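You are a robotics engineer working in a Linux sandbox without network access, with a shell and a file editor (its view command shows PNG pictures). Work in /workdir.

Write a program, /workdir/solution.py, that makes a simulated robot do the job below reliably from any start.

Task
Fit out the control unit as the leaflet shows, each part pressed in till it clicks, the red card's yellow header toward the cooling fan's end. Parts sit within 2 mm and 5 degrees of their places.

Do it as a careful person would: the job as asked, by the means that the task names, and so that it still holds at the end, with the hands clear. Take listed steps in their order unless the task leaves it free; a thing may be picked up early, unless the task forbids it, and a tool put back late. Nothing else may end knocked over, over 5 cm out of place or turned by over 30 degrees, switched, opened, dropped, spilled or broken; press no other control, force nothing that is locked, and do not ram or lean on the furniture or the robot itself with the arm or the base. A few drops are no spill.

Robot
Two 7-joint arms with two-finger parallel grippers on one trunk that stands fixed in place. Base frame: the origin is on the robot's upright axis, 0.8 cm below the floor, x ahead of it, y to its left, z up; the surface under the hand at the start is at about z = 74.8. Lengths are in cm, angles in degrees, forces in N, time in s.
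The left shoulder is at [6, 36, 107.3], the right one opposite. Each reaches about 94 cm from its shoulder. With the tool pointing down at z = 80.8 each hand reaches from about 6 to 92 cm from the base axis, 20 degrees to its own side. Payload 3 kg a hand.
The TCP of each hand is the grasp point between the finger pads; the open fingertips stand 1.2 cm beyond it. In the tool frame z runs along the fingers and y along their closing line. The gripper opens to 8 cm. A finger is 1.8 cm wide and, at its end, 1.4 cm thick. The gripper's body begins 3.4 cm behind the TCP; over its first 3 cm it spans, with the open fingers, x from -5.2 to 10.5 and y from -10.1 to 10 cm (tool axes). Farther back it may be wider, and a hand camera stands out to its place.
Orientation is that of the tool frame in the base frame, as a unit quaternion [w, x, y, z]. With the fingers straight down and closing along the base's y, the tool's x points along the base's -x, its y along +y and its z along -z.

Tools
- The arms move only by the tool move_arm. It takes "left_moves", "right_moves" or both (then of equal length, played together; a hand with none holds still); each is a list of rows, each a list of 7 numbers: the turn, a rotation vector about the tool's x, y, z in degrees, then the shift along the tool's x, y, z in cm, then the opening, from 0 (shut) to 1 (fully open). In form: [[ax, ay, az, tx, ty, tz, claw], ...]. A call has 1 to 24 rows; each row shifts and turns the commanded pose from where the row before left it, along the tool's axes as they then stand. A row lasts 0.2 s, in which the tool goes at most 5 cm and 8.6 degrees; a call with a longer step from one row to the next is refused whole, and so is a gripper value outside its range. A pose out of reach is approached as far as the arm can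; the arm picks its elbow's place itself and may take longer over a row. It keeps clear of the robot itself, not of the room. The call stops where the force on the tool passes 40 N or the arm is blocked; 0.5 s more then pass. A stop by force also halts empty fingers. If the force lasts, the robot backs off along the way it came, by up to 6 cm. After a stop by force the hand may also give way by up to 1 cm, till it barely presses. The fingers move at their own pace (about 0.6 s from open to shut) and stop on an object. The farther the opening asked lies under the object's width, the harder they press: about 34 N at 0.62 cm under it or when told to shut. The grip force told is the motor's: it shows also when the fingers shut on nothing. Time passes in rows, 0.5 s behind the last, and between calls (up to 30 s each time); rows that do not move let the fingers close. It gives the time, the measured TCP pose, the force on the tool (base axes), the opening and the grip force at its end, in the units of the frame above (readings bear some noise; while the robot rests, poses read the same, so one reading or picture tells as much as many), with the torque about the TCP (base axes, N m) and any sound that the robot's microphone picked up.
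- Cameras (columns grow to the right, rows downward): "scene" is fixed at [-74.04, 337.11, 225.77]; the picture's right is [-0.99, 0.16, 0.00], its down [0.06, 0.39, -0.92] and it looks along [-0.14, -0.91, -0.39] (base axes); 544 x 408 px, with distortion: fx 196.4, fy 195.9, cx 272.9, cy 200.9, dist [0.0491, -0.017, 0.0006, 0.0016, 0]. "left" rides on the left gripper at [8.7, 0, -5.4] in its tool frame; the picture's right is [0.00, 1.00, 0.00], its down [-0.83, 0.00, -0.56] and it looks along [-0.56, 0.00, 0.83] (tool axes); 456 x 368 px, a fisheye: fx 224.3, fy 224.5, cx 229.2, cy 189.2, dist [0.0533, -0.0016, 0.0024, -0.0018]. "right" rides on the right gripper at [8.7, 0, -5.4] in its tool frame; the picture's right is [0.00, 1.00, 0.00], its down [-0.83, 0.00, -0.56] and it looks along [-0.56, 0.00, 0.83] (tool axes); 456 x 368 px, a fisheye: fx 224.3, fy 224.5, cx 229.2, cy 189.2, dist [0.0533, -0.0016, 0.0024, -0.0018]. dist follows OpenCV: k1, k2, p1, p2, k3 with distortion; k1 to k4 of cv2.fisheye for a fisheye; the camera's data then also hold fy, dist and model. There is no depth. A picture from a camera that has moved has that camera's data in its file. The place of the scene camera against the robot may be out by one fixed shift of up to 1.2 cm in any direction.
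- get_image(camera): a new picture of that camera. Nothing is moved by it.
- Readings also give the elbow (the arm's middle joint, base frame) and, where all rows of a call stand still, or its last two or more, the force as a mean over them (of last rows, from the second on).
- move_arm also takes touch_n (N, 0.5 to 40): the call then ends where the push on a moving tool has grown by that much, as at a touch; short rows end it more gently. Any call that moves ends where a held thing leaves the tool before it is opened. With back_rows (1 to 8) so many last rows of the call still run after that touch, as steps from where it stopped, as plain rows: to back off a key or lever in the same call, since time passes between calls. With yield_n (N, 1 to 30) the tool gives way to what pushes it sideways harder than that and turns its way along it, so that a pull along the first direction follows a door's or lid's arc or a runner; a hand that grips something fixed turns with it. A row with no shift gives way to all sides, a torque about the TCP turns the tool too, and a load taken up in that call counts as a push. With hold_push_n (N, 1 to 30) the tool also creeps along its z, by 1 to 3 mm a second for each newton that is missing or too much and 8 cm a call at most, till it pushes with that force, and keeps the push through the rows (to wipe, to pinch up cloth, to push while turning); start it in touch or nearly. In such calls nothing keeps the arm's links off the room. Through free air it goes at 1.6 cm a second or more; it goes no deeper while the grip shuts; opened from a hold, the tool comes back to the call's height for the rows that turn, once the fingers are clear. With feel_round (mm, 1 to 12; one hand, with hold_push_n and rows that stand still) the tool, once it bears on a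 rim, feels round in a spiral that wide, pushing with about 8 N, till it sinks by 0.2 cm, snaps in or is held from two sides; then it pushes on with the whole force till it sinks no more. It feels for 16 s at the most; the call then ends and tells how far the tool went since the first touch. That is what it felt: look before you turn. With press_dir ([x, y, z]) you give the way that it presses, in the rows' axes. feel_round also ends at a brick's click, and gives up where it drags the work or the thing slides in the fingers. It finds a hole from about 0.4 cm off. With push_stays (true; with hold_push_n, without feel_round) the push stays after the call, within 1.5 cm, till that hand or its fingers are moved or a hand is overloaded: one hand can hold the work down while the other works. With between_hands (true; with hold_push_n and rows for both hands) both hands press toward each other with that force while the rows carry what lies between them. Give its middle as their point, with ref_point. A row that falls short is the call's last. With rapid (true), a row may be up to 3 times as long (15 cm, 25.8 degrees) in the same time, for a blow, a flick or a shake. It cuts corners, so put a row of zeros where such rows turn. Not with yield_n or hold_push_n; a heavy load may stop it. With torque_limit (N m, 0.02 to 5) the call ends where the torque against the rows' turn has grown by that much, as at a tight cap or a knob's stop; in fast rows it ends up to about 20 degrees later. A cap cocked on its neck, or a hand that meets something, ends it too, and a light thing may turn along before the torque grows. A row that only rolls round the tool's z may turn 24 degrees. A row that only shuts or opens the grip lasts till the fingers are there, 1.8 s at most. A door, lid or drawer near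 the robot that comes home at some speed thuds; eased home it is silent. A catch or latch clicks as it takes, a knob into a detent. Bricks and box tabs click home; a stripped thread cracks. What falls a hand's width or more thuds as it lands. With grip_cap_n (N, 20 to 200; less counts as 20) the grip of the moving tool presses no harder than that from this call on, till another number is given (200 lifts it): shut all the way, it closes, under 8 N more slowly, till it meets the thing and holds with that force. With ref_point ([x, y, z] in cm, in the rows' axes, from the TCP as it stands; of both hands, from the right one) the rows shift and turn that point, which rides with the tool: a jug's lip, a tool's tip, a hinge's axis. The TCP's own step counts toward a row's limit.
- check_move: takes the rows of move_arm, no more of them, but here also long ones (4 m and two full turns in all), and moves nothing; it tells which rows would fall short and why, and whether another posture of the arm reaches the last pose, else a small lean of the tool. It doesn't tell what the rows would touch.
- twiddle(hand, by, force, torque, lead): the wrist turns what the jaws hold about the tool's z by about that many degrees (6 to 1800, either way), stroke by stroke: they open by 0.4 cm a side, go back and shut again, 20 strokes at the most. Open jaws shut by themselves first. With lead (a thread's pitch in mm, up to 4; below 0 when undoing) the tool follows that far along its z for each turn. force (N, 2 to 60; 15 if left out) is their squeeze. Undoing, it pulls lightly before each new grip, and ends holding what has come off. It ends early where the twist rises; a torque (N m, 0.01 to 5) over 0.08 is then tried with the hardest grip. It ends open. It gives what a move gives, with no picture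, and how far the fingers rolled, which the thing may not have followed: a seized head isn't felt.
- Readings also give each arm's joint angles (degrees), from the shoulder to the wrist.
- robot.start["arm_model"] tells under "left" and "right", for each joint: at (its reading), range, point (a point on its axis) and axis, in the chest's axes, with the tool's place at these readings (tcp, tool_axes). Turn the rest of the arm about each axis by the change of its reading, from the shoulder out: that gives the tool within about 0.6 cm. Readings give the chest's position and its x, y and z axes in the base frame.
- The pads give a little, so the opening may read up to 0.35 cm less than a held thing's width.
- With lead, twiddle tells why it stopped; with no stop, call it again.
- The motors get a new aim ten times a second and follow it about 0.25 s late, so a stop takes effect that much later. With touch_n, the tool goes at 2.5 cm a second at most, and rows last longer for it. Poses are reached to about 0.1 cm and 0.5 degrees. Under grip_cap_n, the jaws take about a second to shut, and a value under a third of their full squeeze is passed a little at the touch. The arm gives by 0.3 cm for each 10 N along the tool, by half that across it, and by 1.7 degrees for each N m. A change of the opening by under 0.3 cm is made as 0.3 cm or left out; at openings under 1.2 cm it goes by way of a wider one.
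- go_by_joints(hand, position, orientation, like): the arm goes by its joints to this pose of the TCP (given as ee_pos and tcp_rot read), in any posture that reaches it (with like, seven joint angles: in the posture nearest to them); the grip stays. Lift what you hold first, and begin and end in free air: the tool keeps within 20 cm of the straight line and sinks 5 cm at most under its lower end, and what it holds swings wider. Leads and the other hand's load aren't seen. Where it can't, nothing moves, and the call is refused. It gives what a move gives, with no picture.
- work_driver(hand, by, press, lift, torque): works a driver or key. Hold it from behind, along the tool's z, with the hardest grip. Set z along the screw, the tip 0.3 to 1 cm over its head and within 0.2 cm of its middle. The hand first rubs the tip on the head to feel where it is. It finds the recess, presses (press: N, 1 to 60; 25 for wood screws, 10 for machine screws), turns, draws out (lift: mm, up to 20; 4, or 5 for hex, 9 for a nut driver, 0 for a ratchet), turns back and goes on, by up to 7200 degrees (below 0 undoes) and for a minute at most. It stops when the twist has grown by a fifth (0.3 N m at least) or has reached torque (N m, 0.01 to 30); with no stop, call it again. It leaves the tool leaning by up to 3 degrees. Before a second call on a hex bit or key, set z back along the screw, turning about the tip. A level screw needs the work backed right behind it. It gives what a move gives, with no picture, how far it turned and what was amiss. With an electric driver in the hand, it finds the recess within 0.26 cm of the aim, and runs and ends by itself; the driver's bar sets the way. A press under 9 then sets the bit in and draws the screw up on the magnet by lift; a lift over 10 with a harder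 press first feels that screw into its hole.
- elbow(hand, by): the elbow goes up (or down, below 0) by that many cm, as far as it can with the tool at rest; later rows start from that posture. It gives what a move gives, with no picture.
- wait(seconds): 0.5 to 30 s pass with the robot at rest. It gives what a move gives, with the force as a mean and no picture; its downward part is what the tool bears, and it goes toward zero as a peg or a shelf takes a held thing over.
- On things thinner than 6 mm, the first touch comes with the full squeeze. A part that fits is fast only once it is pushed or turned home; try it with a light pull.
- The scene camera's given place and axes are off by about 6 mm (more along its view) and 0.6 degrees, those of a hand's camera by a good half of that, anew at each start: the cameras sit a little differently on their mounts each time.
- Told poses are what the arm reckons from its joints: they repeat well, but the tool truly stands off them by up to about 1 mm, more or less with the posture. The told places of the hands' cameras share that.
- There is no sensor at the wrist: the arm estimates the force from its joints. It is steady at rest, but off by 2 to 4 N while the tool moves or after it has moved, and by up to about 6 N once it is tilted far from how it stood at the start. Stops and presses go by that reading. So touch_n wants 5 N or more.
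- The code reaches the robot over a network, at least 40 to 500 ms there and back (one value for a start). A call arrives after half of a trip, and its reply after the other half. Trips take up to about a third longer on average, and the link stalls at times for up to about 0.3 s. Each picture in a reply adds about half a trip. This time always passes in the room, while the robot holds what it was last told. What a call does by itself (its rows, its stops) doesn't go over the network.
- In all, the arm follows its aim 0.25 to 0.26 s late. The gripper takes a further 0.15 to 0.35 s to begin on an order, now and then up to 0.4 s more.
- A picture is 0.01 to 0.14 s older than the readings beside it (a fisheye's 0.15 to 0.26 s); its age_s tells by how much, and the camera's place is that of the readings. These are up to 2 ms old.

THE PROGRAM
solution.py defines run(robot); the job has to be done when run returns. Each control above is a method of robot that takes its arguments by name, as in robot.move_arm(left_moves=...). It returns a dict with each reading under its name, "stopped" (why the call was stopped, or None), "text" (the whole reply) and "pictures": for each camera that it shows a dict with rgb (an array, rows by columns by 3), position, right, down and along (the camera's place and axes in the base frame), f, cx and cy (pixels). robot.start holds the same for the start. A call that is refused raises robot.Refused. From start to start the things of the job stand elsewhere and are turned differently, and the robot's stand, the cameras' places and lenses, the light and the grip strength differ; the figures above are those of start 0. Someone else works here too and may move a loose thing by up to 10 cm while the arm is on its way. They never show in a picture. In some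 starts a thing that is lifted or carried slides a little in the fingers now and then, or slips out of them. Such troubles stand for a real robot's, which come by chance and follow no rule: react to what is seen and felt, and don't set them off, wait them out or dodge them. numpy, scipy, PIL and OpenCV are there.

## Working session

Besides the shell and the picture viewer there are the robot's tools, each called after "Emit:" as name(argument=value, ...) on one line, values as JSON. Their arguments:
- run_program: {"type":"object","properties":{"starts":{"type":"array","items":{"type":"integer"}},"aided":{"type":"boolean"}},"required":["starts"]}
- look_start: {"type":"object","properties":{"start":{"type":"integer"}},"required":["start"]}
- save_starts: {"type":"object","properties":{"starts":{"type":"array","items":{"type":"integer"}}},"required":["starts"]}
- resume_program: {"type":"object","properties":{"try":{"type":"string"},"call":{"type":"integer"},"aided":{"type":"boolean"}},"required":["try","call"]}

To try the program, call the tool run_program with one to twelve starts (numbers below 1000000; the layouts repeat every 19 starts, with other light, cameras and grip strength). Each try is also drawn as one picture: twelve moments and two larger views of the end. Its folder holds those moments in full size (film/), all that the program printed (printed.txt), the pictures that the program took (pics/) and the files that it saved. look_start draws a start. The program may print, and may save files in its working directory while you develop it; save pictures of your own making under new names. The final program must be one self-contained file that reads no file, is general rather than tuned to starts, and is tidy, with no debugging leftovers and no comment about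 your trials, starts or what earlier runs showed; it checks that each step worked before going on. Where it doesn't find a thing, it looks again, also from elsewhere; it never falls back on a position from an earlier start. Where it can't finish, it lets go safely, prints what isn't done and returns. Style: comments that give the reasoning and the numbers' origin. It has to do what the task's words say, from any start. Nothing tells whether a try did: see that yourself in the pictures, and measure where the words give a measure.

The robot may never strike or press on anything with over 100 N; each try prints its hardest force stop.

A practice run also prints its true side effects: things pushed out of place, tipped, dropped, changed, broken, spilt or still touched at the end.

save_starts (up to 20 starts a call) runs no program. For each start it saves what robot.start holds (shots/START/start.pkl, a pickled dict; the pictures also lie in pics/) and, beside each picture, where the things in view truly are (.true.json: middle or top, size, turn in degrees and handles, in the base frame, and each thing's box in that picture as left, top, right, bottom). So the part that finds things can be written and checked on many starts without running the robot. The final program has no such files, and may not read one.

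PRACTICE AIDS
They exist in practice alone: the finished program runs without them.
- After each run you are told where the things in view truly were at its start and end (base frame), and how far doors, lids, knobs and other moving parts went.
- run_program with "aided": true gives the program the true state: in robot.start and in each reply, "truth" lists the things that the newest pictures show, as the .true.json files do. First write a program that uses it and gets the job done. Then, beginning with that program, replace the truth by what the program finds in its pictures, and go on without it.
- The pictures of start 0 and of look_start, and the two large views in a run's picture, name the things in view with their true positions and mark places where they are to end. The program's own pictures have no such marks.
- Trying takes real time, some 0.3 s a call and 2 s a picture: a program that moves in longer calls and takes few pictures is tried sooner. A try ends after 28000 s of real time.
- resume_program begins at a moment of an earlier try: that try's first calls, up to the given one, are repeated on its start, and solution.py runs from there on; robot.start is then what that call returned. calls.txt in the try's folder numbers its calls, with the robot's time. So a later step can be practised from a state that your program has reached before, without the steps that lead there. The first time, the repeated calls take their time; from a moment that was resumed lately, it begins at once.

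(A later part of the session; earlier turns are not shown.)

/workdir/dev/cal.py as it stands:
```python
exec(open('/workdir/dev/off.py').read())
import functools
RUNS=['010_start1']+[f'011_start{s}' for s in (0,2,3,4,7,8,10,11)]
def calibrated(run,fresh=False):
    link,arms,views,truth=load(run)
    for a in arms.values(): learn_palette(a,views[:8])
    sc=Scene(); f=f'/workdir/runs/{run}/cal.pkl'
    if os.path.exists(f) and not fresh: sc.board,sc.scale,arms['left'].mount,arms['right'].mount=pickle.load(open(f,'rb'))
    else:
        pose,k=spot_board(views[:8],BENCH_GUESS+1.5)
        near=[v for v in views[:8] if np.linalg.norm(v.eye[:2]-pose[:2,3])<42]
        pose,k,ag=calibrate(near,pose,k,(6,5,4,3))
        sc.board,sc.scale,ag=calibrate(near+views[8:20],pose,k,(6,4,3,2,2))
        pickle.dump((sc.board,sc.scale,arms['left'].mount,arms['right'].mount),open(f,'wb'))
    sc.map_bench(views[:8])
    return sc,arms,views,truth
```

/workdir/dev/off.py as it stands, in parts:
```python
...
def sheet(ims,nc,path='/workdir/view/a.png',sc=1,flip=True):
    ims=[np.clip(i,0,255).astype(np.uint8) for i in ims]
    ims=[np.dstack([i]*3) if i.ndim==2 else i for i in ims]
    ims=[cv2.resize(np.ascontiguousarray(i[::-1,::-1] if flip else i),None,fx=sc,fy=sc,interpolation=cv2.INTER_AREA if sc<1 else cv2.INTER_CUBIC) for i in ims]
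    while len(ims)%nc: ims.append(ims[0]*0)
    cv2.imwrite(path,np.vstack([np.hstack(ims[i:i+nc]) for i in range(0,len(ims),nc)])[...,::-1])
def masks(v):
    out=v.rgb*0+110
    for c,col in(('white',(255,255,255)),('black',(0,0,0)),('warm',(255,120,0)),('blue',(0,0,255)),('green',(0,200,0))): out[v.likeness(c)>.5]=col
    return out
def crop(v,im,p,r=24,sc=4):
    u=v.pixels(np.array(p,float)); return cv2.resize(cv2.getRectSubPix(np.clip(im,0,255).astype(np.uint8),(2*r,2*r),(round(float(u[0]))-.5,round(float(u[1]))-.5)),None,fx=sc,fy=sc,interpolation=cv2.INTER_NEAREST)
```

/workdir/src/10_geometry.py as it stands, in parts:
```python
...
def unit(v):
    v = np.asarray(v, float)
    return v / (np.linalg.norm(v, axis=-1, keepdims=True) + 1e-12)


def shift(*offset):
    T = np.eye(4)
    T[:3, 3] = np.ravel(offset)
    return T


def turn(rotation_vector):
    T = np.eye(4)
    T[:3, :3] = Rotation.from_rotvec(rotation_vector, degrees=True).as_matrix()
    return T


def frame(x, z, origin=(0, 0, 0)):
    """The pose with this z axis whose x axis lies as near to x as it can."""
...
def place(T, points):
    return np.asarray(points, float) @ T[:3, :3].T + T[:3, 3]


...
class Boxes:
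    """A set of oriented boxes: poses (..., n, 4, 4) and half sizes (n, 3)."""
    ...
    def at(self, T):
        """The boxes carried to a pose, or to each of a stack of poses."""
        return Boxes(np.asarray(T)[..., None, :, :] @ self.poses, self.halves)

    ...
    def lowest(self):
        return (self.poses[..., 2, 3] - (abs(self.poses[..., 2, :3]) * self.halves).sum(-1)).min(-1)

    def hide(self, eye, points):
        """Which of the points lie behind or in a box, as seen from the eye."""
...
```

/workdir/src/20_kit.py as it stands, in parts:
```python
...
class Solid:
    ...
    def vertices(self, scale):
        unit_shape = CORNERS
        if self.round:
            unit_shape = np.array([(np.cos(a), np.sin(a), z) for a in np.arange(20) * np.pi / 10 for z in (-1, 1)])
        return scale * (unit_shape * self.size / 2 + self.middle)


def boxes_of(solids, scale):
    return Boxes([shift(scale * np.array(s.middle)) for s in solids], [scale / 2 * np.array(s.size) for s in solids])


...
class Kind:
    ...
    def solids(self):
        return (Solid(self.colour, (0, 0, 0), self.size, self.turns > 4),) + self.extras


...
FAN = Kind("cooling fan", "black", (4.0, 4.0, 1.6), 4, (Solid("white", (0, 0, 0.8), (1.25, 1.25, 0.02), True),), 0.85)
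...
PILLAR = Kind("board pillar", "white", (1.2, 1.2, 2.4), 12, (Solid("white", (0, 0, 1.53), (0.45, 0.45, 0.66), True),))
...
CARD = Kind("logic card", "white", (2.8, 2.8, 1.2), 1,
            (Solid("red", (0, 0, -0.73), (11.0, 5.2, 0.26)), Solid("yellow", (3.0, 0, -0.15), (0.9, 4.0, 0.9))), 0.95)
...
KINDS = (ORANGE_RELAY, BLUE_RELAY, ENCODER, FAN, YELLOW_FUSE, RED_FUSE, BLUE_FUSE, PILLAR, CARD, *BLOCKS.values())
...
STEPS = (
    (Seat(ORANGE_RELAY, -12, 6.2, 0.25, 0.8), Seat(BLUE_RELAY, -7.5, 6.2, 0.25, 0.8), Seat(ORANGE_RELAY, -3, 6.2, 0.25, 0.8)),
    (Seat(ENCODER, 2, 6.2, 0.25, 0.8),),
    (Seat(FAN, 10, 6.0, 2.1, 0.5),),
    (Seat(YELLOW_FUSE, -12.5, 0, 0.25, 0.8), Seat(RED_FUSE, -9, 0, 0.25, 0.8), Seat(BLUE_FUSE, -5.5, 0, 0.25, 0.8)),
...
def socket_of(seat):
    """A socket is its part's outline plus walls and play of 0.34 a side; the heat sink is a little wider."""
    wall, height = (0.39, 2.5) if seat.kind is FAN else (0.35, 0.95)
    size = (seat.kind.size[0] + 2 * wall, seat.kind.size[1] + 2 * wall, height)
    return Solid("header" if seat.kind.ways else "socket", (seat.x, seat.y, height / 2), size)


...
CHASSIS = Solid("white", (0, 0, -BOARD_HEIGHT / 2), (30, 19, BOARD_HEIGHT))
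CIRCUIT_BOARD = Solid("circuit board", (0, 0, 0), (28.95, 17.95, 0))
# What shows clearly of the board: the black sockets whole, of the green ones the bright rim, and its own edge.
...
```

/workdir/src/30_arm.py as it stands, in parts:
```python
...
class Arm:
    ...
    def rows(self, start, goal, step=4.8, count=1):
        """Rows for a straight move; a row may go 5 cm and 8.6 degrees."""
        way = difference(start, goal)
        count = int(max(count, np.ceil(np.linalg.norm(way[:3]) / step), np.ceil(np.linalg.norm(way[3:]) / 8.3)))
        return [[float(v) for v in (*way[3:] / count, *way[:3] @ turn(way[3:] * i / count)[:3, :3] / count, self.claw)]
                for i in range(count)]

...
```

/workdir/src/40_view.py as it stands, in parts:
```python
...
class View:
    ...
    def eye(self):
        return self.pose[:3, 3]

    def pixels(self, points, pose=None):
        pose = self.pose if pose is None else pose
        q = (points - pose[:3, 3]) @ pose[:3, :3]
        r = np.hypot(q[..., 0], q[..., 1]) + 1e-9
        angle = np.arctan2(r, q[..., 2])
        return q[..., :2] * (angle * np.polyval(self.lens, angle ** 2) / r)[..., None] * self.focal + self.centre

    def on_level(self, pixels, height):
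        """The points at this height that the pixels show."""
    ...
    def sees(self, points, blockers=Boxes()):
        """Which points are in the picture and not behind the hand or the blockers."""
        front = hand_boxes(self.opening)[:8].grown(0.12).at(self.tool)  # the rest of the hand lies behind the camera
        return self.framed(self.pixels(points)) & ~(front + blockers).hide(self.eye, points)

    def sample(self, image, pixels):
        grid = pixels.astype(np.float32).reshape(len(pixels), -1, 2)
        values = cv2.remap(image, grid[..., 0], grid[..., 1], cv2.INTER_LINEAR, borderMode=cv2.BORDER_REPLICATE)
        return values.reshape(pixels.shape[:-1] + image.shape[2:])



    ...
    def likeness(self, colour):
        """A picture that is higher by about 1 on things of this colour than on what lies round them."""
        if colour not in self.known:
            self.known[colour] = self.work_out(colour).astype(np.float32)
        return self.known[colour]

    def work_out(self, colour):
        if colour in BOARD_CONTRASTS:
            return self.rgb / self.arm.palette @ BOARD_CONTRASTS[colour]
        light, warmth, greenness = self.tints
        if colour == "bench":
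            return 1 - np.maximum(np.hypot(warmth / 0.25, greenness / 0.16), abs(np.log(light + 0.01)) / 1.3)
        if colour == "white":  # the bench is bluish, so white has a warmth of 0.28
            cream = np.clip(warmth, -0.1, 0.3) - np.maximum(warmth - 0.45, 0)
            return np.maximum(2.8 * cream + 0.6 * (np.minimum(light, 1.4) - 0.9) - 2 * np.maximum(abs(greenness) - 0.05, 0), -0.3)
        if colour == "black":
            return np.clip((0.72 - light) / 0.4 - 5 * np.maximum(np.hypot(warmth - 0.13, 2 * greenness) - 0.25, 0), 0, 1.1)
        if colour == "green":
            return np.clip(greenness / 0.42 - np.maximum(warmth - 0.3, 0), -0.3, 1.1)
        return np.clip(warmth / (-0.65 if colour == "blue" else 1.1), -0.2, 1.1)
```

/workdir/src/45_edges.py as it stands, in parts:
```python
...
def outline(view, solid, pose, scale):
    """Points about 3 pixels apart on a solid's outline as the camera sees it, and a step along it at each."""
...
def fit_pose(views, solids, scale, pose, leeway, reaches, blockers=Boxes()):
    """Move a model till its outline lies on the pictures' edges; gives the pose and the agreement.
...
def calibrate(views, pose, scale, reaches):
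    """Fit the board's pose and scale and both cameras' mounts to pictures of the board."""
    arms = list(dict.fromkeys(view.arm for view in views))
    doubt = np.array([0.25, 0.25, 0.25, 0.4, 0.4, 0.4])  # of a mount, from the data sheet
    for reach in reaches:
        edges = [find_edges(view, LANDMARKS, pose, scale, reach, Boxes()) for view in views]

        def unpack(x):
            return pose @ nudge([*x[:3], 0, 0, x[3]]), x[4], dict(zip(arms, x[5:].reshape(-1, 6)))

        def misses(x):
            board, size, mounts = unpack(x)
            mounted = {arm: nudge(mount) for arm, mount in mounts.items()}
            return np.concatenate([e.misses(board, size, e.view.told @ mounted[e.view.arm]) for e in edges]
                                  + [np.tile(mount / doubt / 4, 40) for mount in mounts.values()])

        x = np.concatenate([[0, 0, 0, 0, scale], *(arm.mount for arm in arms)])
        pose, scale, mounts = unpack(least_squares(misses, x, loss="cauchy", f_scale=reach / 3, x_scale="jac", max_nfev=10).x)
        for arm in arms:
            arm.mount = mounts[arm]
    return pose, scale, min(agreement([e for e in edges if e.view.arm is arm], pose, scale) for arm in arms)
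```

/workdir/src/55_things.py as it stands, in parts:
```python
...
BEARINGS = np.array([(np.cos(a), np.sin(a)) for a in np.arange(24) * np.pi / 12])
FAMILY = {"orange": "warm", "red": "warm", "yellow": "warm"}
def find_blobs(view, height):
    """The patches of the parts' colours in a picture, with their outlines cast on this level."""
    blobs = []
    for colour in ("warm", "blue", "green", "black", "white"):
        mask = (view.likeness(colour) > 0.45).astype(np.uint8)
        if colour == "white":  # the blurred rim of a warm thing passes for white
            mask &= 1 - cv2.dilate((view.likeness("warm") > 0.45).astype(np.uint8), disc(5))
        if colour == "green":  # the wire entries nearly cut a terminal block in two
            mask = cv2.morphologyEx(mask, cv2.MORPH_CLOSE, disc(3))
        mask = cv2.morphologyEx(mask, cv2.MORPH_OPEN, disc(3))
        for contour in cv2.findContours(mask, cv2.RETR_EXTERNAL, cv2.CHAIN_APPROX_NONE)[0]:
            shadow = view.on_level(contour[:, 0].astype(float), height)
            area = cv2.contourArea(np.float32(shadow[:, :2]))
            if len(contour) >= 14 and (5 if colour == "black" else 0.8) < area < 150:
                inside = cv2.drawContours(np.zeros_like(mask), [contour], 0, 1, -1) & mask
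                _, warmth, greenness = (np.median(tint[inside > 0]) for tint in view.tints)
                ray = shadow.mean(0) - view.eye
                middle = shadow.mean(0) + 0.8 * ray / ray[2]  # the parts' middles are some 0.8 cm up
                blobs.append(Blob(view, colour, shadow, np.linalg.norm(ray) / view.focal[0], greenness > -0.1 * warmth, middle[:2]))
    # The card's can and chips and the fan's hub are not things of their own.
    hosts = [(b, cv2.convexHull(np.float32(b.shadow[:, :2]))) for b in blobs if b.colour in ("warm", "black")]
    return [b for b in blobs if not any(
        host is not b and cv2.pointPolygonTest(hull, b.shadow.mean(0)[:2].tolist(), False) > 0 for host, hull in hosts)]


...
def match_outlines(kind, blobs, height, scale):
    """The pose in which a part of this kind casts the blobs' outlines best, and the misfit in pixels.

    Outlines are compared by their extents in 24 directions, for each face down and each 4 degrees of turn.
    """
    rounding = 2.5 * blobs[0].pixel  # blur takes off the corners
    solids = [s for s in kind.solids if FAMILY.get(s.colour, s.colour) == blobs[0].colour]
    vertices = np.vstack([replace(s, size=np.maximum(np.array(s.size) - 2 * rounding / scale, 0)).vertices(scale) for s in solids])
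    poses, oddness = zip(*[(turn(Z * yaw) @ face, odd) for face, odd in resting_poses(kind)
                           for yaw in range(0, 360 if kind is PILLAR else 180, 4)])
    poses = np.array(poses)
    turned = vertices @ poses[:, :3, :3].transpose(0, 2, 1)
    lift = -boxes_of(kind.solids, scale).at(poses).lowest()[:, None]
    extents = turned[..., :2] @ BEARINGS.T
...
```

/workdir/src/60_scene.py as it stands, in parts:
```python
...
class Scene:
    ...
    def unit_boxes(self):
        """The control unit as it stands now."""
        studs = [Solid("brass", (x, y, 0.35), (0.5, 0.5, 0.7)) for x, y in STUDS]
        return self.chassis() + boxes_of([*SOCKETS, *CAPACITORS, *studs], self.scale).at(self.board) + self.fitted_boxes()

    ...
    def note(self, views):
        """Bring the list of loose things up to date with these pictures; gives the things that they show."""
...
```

```bash
cd /workdir; python3 - <<'E'
p='/workdir/src/20_kit.py'
s=open(p).read()
s=s.replace('''    """A socket is its part's outline plus walls and play of 0.34 a side; the heat sink is a little wider."""
    wall, height = (0.39, 2.5) if seat.kind is FAN else (0.35, 0.95)
''','''    """A socket is its part's outline plus a wall and some play on each side; the fan's is the heat sink."""
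    wall, height = (0.37, 2.43) if seat.kind is FAN else (0.375, 0.99) if seat.kind.ways else (0.325, 0.93)
''')
s=s.replace('(0, 0, 0), (28.95, 17.95, 0))','(0, 0, -0.04), (29, 18, 0))')
s=s.replace("0.25, 0.8)","0.2, 0.8)").replace("10, 6.0, 2.1, 0.5","10, 6.0, 2.0, 0.5")
open(p,'w').write(s)
p='/workdir/src/45_edges.py'
s=open(p).read()
s=s.replace("[0.25, 0.25, 0.25, 0.4, 0.4, 0.4]","[0.25, 0.25, 0.5, 0.4, 0.4, 0.4]")
open(p,'w').write(s)
E
cat >> dev/cal.py <<'E'
NAMES={'plug-in relay':'relay','cartridge fuse':'fuse','two-way':'2-way','three-way':'3-way','four-way':'4-way','five-way':'5-way','encoder':'encoder','cooling':'fan','pillar':'pillar','logic':'card'}
def short(t): return next((v for k,v in NAMES.items() if k in t['name']),None)
def true_top(t):
    n=short(t); a=t['yaw']+(180 if n in('relay','fuse','encoder') else -90 if 'way' in n else 0)
    return place(turn(Z*a),X) if t['tilt']>45 else Z
E
cat > dev/t.py <<'E'
exec(open('/workdir/dev/cal.py').read())
import collections
D=[]
for run in RUNS:
    sc,arms,views,truth=calibrated(run,True)
    bl=sc.unit_boxes()+sc.clutter
    for name,vs in(('far',views[:8]),('near',views[20:44])):
        for v in vs:
            for b in find_blobs(v,sc.height):
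                t=min([t for t in truth if short(t)],key=lambda t:np.linalg.norm(b.middle-t['centre'][:2]))
                if np.linalg.norm(b.middle-t['centre'][:2])>1.2 or np.linalg.norm(b.middle-v.eye[:2])>1.25*(v.eye[2]-sc.height): continue
                if not v.sees(b.shadow+2.5*b.pixel*unit(b.shadow-b.shadow.mean(0)),Boxes()).all() or bl.hide(v.eye,b.shadow).any(): continue
                ks=[k for k in KINDS if short(t) in k.name]; k=ks[0]
                if short(t) in('card',) or (b.colour=='white')!=(k.colour=='white'): continue
                top=true_top(t); c=np.array(t['centre'],float)
                if k is PILLAR: c=c-.33*sc.scale*top
                pose=shift(c)@turn(Z*t['yaw']) if k is FAN else frame(np.cross(Z,top) if k.ways else Z,top,c)
                pose[2,3]+=sc.height-boxes_of(k.solids,sc.scale).at(pose).lowest()
                V=place(pose,np.vstack([s.vertices(sc.scale) for s in k.solids[:1+(k is PILLAR)]]))
                cast=(v.on_level(v.pixels(V),sc.height)[:,:2]@BEARINGS.T)
                miss=((b.shadow[:,:2]@BEARINGS.T).max(0)-cast.max(0))/b.pixel
                w=miss[:12]+miss[12:]
                D.append((name,b.colour+('P' if k is PILLAR else ''),b.yellow,w.mean()/2,w.std()/2,w.min()/2,w.max()/2,run))
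for name in('far','near'):
    for c in('warm','blue','green','black','white','whiteP'):
        a=np.array([d[3:7] for d in D if d[:2]==(name,c)]); print(name,c,len(a),a.mean(0),a.std(0),np.percentile(a[:,0],[2,98]))
E
python3 dev/t.py
```

```text
far warm 143 [-1.15  0.48 -1.85 -0.28] [0.31 0.08 0.38 0.34] [-1.7  -0.51]
far blue 68 [-1.32  0.47 -1.97 -0.44] [1.04 0.19 1.25 0.75] [-5.24 -0.6 ]
far green 140 [-1.11  0.47 -1.77 -0.24] [0.27 0.09 0.33 0.3 ] [-1.72 -0.58]
far black 36 [-1.63  0.52 -2.34 -0.65] [0.35 0.12 0.51 0.43] [-2.56 -1.2 ]
far white 33 [-1.41  0.59 -2.18 -0.3 ] [0.43 0.14 0.59 0.4 ] [-2.04 -0.57]
far whiteP 157 [-0.54  0.31 -0.96  0.13] [0.27 0.09 0.34 0.26] [-1.04 -0.09]
near warm 78 [-1.75  0.61 -2.62 -0.61] [0.43 0.11 0.48 0.46] [-2.73 -1.03]
near blue 42 [-3.29  1.16 -4.71 -1.04] [4.13 1.47 5.6  1.33] [-15.62  -1.18]
near green 132 [-1.75  0.62 -2.64 -0.58] [0.26 0.1  0.37 0.42] [-2.18 -1.18]
near black 25 [-2.29  0.8  -3.29 -0.72] [0.28 0.24 0.79 0.55] [-2.93 -1.92]
near white 22 [-2.23  0.97 -3.59 -0.54] [1.01 0.5  1.65 0.59] [-4.79 -1.15]
near whiteP 136 [-0.46  0.4  -1.05  0.34] [0.33 0.1  0.45 0.33] [-1.17  0.09]
```

```bash
cd /workdir; sed -i 's/(-0.65 if colour == "blue" else 1.1)/(-0.5 if colour == "blue" else 1.1)/' src/40_view.py; sed -i 's/    rounding = 2.5 \* blobs\[0\].pixel  # blur/    rounding = RA * blobs[0].pixel + RB  # blur/' src/55_things.py
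cat > dev/t.py <<'E'
exec(open('/workdir/dev/cal.py').read())
G=[];ims=[]
for run in RUNS:
    sc,arms,views,truth=calibrated(run)
    bl=sc.unit_boxes()+sc.clutter
    for name,vs in(('far',views[:8]),('near',views[20:44])):
        gs={}
        for v in vs:
            for b in find_blobs(v,sc.height):
                t=min([t for t in truth if short(t)],key=lambda t:np.linalg.norm(b.middle-t['centre'][:2]))
                if np.linalg.norm(b.middle-t['centre'][:2])>1.2 or np.linalg.norm(b.middle-v.eye[:2])>1.25*(v.eye[2]-sc.height): continue
                if not v.sees(b.shadow+2.5*b.pixel*unit(b.shadow-b.shadow.mean(0)),Boxes()).all() or bl.hide(v.eye,b.shadow).any(): continue
                if short(t) in('card',): continue
                ks=[k for k in KINDS if FAMILY.get(k.colour,k.colour)==b.colour and k is not CARD]
                if not any(short(t) in k.name for k in ks): continue
                if name=='near': G.append((name,short(t),ks,[b],sc.height,sc.scale,t['centre']))
                else: gs.setdefault(id(t),(name,short(t),ks,[],sc.height,sc.scale,t['centre']))[3].append(b)
            v.known={}; v.__dict__.pop('tints',None)
        for g in gs.values(): g[3].sort(key=lambda b:b.pixel); del g[3][4:]; G.append(g)
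for RA,RB in((1,.05),(1.4,.05),(1.1,.1),(1.8,.05),(.8,.15)):
  for name in('far','near'):
    own=[];mar=[]
    for g in G:
        if g[0]!=name: continue
        m={k.name:match_outlines(k,g[3],g[4],g[5])[1] for k in g[2]}
        o=min(v for k,v in m.items() if g[1] in k); own.append(o); mar.append(min([v for k,v in m.items() if g[1] not in k]+[9])-o)
        if (RA,RB)==(1.4,.05) and (o>1.3 or mar[-1]<0): 
            print(len(ims)//2+1,name,g[1],{k:round(float(x),2) for k,x in m.items()}); v=g[3][0].view; r=24 if name=='far' else 48; ims+=[crop(v,v.rgb,g[6],r,96//r),crop(v,masks(v),g[6],r,96//r)]
    print(RA,RB,name,len(own),np.percentile(own,[50,90,99]),np.percentile(mar,[0,2,10]))
sheet(ims,10)
E
python3 dev/t.py
```

```text
1 0.05 far 141 [0.4  0.63 0.86] [0.32 0.41 0.51]
1 0.05 near 430 [0.35 0.57 1.  ] [0.7  1.25 1.62]
1.4 0.05 far 141 [0.41 0.64 0.84] [0.23 0.3  0.45]
1 near encoder {'encoder module': 1.72, 'board pillar': 4.0}
2 near encoder {'encoder module': 2.5, 'board pillar': 4.0}
3 near encoder {'encoder module': 1.43, 'board pillar': 4.0}
4 near fan {'cooling fan': 1.67}
1.4 0.05 near 430 [0.4  0.72 1.05] [0.14 0.97 1.5 ]
1.1 0.1 far 141 [0.41 0.64 0.83] [0.24 0.31 0.45]
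1.1 0.1 near 430 [0.49 0.82 1.16] [-0.08  0.69  1.3 ]
1.8 0.05 far 141 [0.48 0.7  0.89] [0.08 0.12 0.32]
1.8 0.05 near 430 [0.54 0.89 1.27] [-0.35  0.49  1.16]
0.8 0.15 far 141 [0.41 0.64 0.83] [0.25 0.31 0.46]
0.8 0.15 near 430 [0.6  0.96 1.25] [-0.28  0.42  1.03]
```

View /workdir/view/a.png

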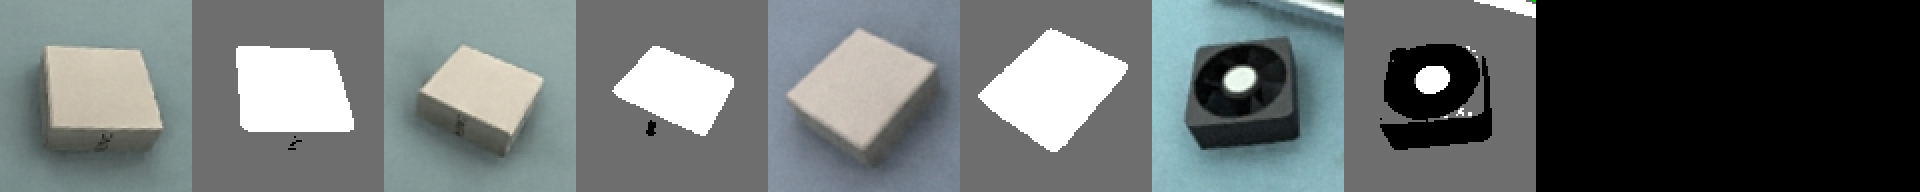

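```bash
cd /workdir; sed -i 's/RA \* blobs\[0\].pixel + RB  # blur takes off the corners/blobs[0].pixel + 0.04  # blur and bevels take off the corners/' src/55_things.py
python3 - <<'E'
p='/workdir/src/40_view.py'
s=open(p).read()
a=s.index('            return np.maximum(2.8 * cream'); b=s.index('        if colour == "black"')
s=s[:a]+'''            shade = 0.6 * np.clip(light - 1, 0, 0.4) + 2 * np.minimum(light - 0.55, 0)
            return np.maximum(3.2 * cream + shade - 2 * np.maximum(abs(greenness) - 0.05, 0), -0.3)
'''+s[b:]
s=s.replace("(0.72 - light) / 0.4","(0.77 - light) / 0.4")
open(p,'w').write(s)
E
cat >> src/45_edges.py <<'E'


def level_leeway(pose, slide, rise=0.03, tip=0.3, spin=6):
    """The leeway of a thing that lies on something level, in its own frame."""
    return np.diag([slide, slide, rise, tip, tip, spin]) @ np.kron(np.eye(2), pose[:3, :3])
E
cat > dev/t.py <<'E'
exec(open('/workdir/dev/cal.py').read())
ims=[];rows=[]
for run in RUNS:
    sc,arms,views,truth=calibrated(run)
    for v in views[20:44+12]:
        if run=='011_start3' and v.index>99: continue
        sc.things=[]
        for th in sc.note([v]):
            if not th.kind or th.kind.ways or th.kind in(FAN,CARD,PILLAR): continue
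            t=min([t for t in truth if short(t)],key=lambda t:np.linalg.norm(th.pose[:2,3]-t['centre'][:2]))
            if np.linalg.norm(th.pose[:2,3]-t['centre'][:2])>1 or np.linalg.norm(v.eye-th.pose[:3,3])>23: continue
            pose,ag=fit_pose([v],th.kind.solids,sc.scale,th.pose,level_leeway(th.pose,.5),(4,2))
            half=np.array(th.kind.size)*sc.scale/2
            for ax in(1,2):
                for sg in(-1,1):
                    n=sg*pose[:3,ax]; c=pose[:3,3]+n*half[ax]; cs=unit(v.eye-c)@n
                    if cs<.2: continue
                    u,w=np.meshgrid(np.linspace(-1,1,48),np.linspace(-1,1,48))
                    P=c+(u*half[3-ax])[...,None]*pose[:3,3-ax]+(w*half[0])[...,None]*pose[:3,0]*-np.sign(pose[2,0])
                    im=v.sample(v.rgb,v.pixels(P))
                    rows.append((th.kind.name,n@true_top(t)>.8,cs,im,run,ag,arms[v.arm.side].palette))
        v.known={}; v.__dict__.pop('tints',None)
pickle.dump(rows,open('/workdir/dev/faces.pkl','wb'))
rows.sort(key=lambda r:(not r[1],r[0],r[2]))
print(len(rows),sum(r[1] for r in rows),np.percentile([r[5] for r in rows],[0,5,50]))
sheet([np.pad(r[3],((1,1),(1,1),(0,0))) for r in rows],24,sc=1.6,flip=False)
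E
python3 dev/t.py
```

```text
335 92 [0.79 0.94 1.  ]
```

View /workdir/view/a.png

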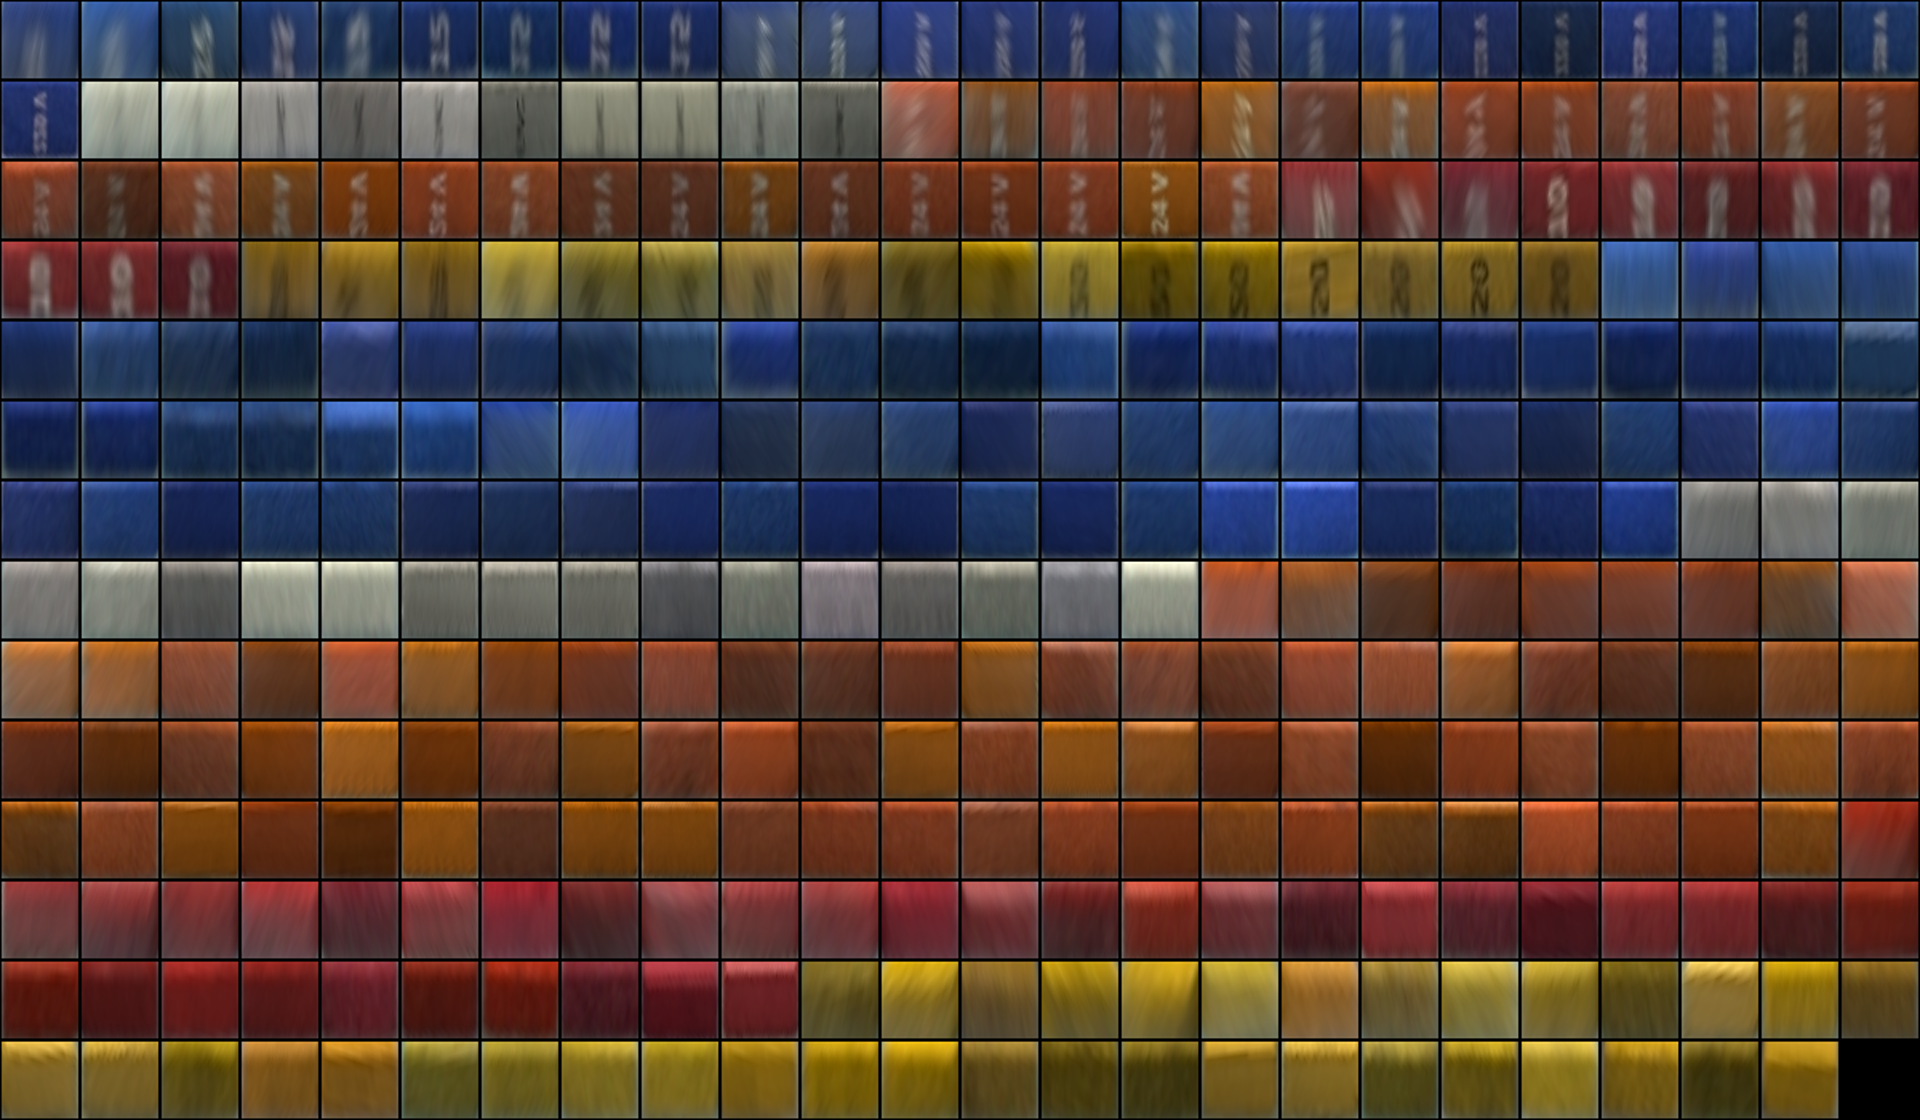

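```bash
cd /workdir; python3 - <<'E'
p='/workdir/src/40_view.py'
s=open(p).read()
s=s.replace('''        light, warmth, greenness = self.tints
''','''        if colour in ("pale", "dark"):
            return np.log(self.rgb.mean(2) + 15) * (1 if colour == "pale" else -1)
        light, warmth, greenness = self.tints
''')
open(p,'w').write(s)
E
cat > src/57_marks.py <<'E'
# ------------------------------------------------------- which end is the top

def marks_of(kind):
    """What tells a part's top: a tone, spots that have it, spots that don't, and the way their face looks."""
    def spots(xs, ys, zs):
        return np.array(list(itertools.product(xs, ys, zs)), float)

    x, y, z = np.array(kind.size) / 2
    if kind.ways:  # wire entries on both sides, above the middle
        entries = 0.762 * (np.arange(kind.ways) - (kind.ways - 1) / 2)
        return [("dark", spots(entries, [side * y], (0.4, 0.5, 0.6)), spots(entries, [side * y], (-0.5, -0.2)), side * Y)
                for side in (-1, 1)]
    if kind is PILLAR:  # the pin, which shows from all round
        return [("white", spots([0], [0], (1.5, 1.6, 1.7)), spots([0], [0], (-1.6, -1.7, -1.8)), np.zeros(3))]
    if kind is CARD:  # the yellow header, against the chips at the other end
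        return [("pale", spots([3], (-1, 0, 1), [0.3]), spots([-3], (-1, 0, 1), [-0.5]), Z)]
    if kind is FAN:  # the hub
        return [("pale", spots((-0.2, 0.2), (-0.2, 0.2), [z]), spots((-0.9, 0.9), (-0.9, 0.9), [z]), Z)]
    across = np.linspace(-0.55, 0.55, 7) * x  # the rating, printed across the top
    return [("dark" if kind.colour in ("white", "yellow") else "pale",
             spots(across, (-0.12, 0, 0.12), [z]), spots(across, (-0.7, -0.55, 0.55, 0.7), [z]), Z)]


def mark_strength(kind, pose, scale, views, blockers):
    """How clearly the pictures show the marks where this pose puts them; NaN if none could show them."""
    strengths = []
    for view, (tone, marked, plain, normal) in itertools.product(views, marks_of(kind)):
        marked, plain = place(pose, scale * marked), place(pose, scale * plain)
        facing = not normal.any() or unit(view.eye - marked.mean(0)) @ pose[:3, :3] @ normal > 0.33
        if facing and view.sees(np.vstack([marked, plain]), blockers).all():
            strengths.append(np.subtract(*(view.sample(view.likeness(tone), view.pixels(p)).mean() for p in (marked, plain))))
    return np.mean(strengths) if strengths else np.nan


def lookalike_poses(kind, pose):
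    """The poses that differ in how the part would go into its socket, but hardly in its outline."""
    if kind is CARD:
        return [pose, pose @ turn(Z * 180)]
    x, y, z = kind.size
    quarters = [turn(axis * 90) for axis, a, b in ((X, y, z), (Y, x, z)) if abs(a - b) < 0.3]
    return [pose @ quarter @ flip for quarter in [np.eye(4)] + quarters for flip in (np.eye(4), turn(X * 180))]
E
cat > dev/t.py <<'E'
exec(open('/workdir/dev/cal.py').read())
import collections
R=collections.defaultdict(list); ims=[]
for run in RUNS:
    sc,arms,views,truth=calibrated(run)
    for v in views[20:]:
        if run=='011_start3' and v.index>99: continue
        sc.things=[]
        for th in sc.note([v]):
            if not th.kind: continue
            t=min([t for t in truth if short(t)],key=lambda t:np.linalg.norm(th.pose[:2,3]-t['centre'][:2]))
            if np.linalg.norm(th.pose[:2,3]-t['centre'][:2])>1 or np.linalg.norm(v.eye-th.pose[:3,3])>24 or th.kind is CARD: continue
            if short(t) not in th.kind.name: print('wrong',run,v.index,th.kind.name,t['name']); continue
            pose,ag=fit_pose([v],th.kind.solids,sc.scale,th.pose,level_leeway(th.pose,.5),(4,2))
            c=np.array(t['centre'])-(.33*sc.scale*true_top(t) if th.kind is PILLAR else 0)
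            name=th.kind.name if not th.kind.ways else 'block'
            yaw=np.degrees(np.arctan2(*pose[1::-1,0 if th.kind is FAN else 2]))-t['yaw']
            R[name,'fit'].append([np.linalg.norm((pose[:3,3]-c)[:2]),abs((yaw+45)%90-45),1-ag])
            for p in lookalike_poses(th.kind,pose):
                m=mark_strength(th.kind,p,sc.scale,[v],Boxes())
                if np.isfinite(m): R[name,bool(p[:3,2]@true_top(t)>.8)].append(m)
            if th.kind is PILLAR:
                ok=pose[:3,2]@true_top(t)>.8
                if not ok or ag<.7: print('pillar',run,v.index,ok,ag); ims+=[crop(v,v.rgb,c,32,3),crop(v,masks(v),c,32,3)]
        v.known={}; v.__dict__.pop('tints',None)
for k in sorted(R,key=str): print(k,len(R[k]),np.percentile(R[k],[0,5,50,95,100],axis=0).T.round(3).tolist())
if ims: sheet(ims,10)
E
python3 dev/t.py
```

```text
pillar 011_start2 61 False 0.5333333333333333
pillar 011_start4 52 True 0.639344262295082
pillar 011_start8 61 True 0.6615384615384615
pillar 011_start8 61 True 0.6615384615384615
pillar 011_start10 58 True 0.65
pillar 011_start11 83 True 0.6101694915254238
pillar 011_start11 91 True 0.6949152542372882
('block', 'fit') 171 [[0.048, 0.104, 0.448, 0.889, 1.163], [0.005, 0.032, 0.295, 0.909, 1.885], [0.0, 0.0, 0.0, 0.062, 0.205]]
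('block', False) 249 [-1.085, -0.908, -0.7, 0.013, 0.03]
('block', True) 171 [0.332, 0.468, 0.661, 0.801, 0.905]
('blue fuse', 'fit') 33 [[0.039, 0.044, 0.229, 0.77, 1.133], [0.002, 0.038, 0.339, 0.858, 2.014], [0.0, 0.0, 0.0, 0.062, 0.083]]
('blue fuse', False) 30 [-0.04, -0.028, -0.007, 0.028, 0.045]
('blue fuse', True) 7 [0.322, 0.332, 0.388, 0.476, 0.503]
('blue relay', 'fit') 36 [[0.063, 0.125, 0.304, 0.456, 0.486], [0.024, 0.044, 0.346, 0.653, 0.81], [0.0, 0.0, 0.0, 0.046, 0.061]]
('blue relay', False) 17 [-0.021, -0.017, -0.001, 0.016, 0.022]
('blue relay', True) 10 [0.249, 0.257, 0.361, 0.43, 0.437]
('board pillar', 'fit') 146 [[0.006, 0.023, 0.082, 0.18, 0.425], [0.023, 0.097, 0.725, 2.116, 6.052], [0.0, 0.021, 0.153, 0.297, 0.467]]
('board pillar', False) 146 [-1.23, -1.152, -0.775, -0.018, 0.227]
('board pillar', True) 145 [-0.126, 0.184, 0.966, 1.19, 1.239]
('cooling fan', 'fit') 23 [[0.051, 0.059, 0.155, 0.329, 0.349], [0.044, 0.101, 0.418, 0.848, 0.895], [0.17, 0.176, 0.277, 0.355, 0.362]]
('cooling fan', True) 23 [1.834, 1.867, 1.983, 2.211, 2.276]
('encoder module', 'fit') 22 [[0.039, 0.065, 0.146, 0.287, 0.362], [0.026, 0.064, 0.342, 0.788, 0.902], [0.0, 0.0, 0.0, 0.119, 0.167]]
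('encoder module', False) 15 [-0.023, -0.019, 0.0, 0.023, 0.026]
('encoder module', True) 7 [0.205, 0.209, 0.219, 0.235, 0.238]
('orange relay', 'fit') 78 [[0.024, 0.095, 0.339, 0.631, 0.744], [0.002, 0.058, 0.306, 0.843, 2.407], [0.0, 0.0, 0.0, 0.052, 0.203]]
('orange relay', False) 22 [-0.02, -0.018, -0.003, 0.014, 0.025]
('orange relay', True) 22 [0.184, 0.193, 0.293, 0.351, 0.365]
('red fuse', 'fit') 31 [[0.109, 0.306, 0.657, 0.946, 1.151], [0.013, 0.03, 0.294, 1.274, 1.873], [0.0, 0.0, 0.0, 0.079, 0.14]]
('red fuse', False) 22 [-0.029, -0.027, -0.008, 0.018, 0.021]
('red fuse', True) 8 [0.406, 0.41, 0.464, 0.506, 0.51]
('yellow fuse', 'fit') 36 [[0.019, 0.049, 0.388, 0.758, 1.057], [0.002, 0.07, 0.412, 1.04, 2.31], [0.0, 0.0, 0.0, 0.089, 0.208]]
('yellow fuse', False) 27 [-0.055, -0.043, -0.002, 0.029, 0.051]
('yellow fuse', True) 8 [0.146, 0.159, 0.205, 0.282, 0.287]
```

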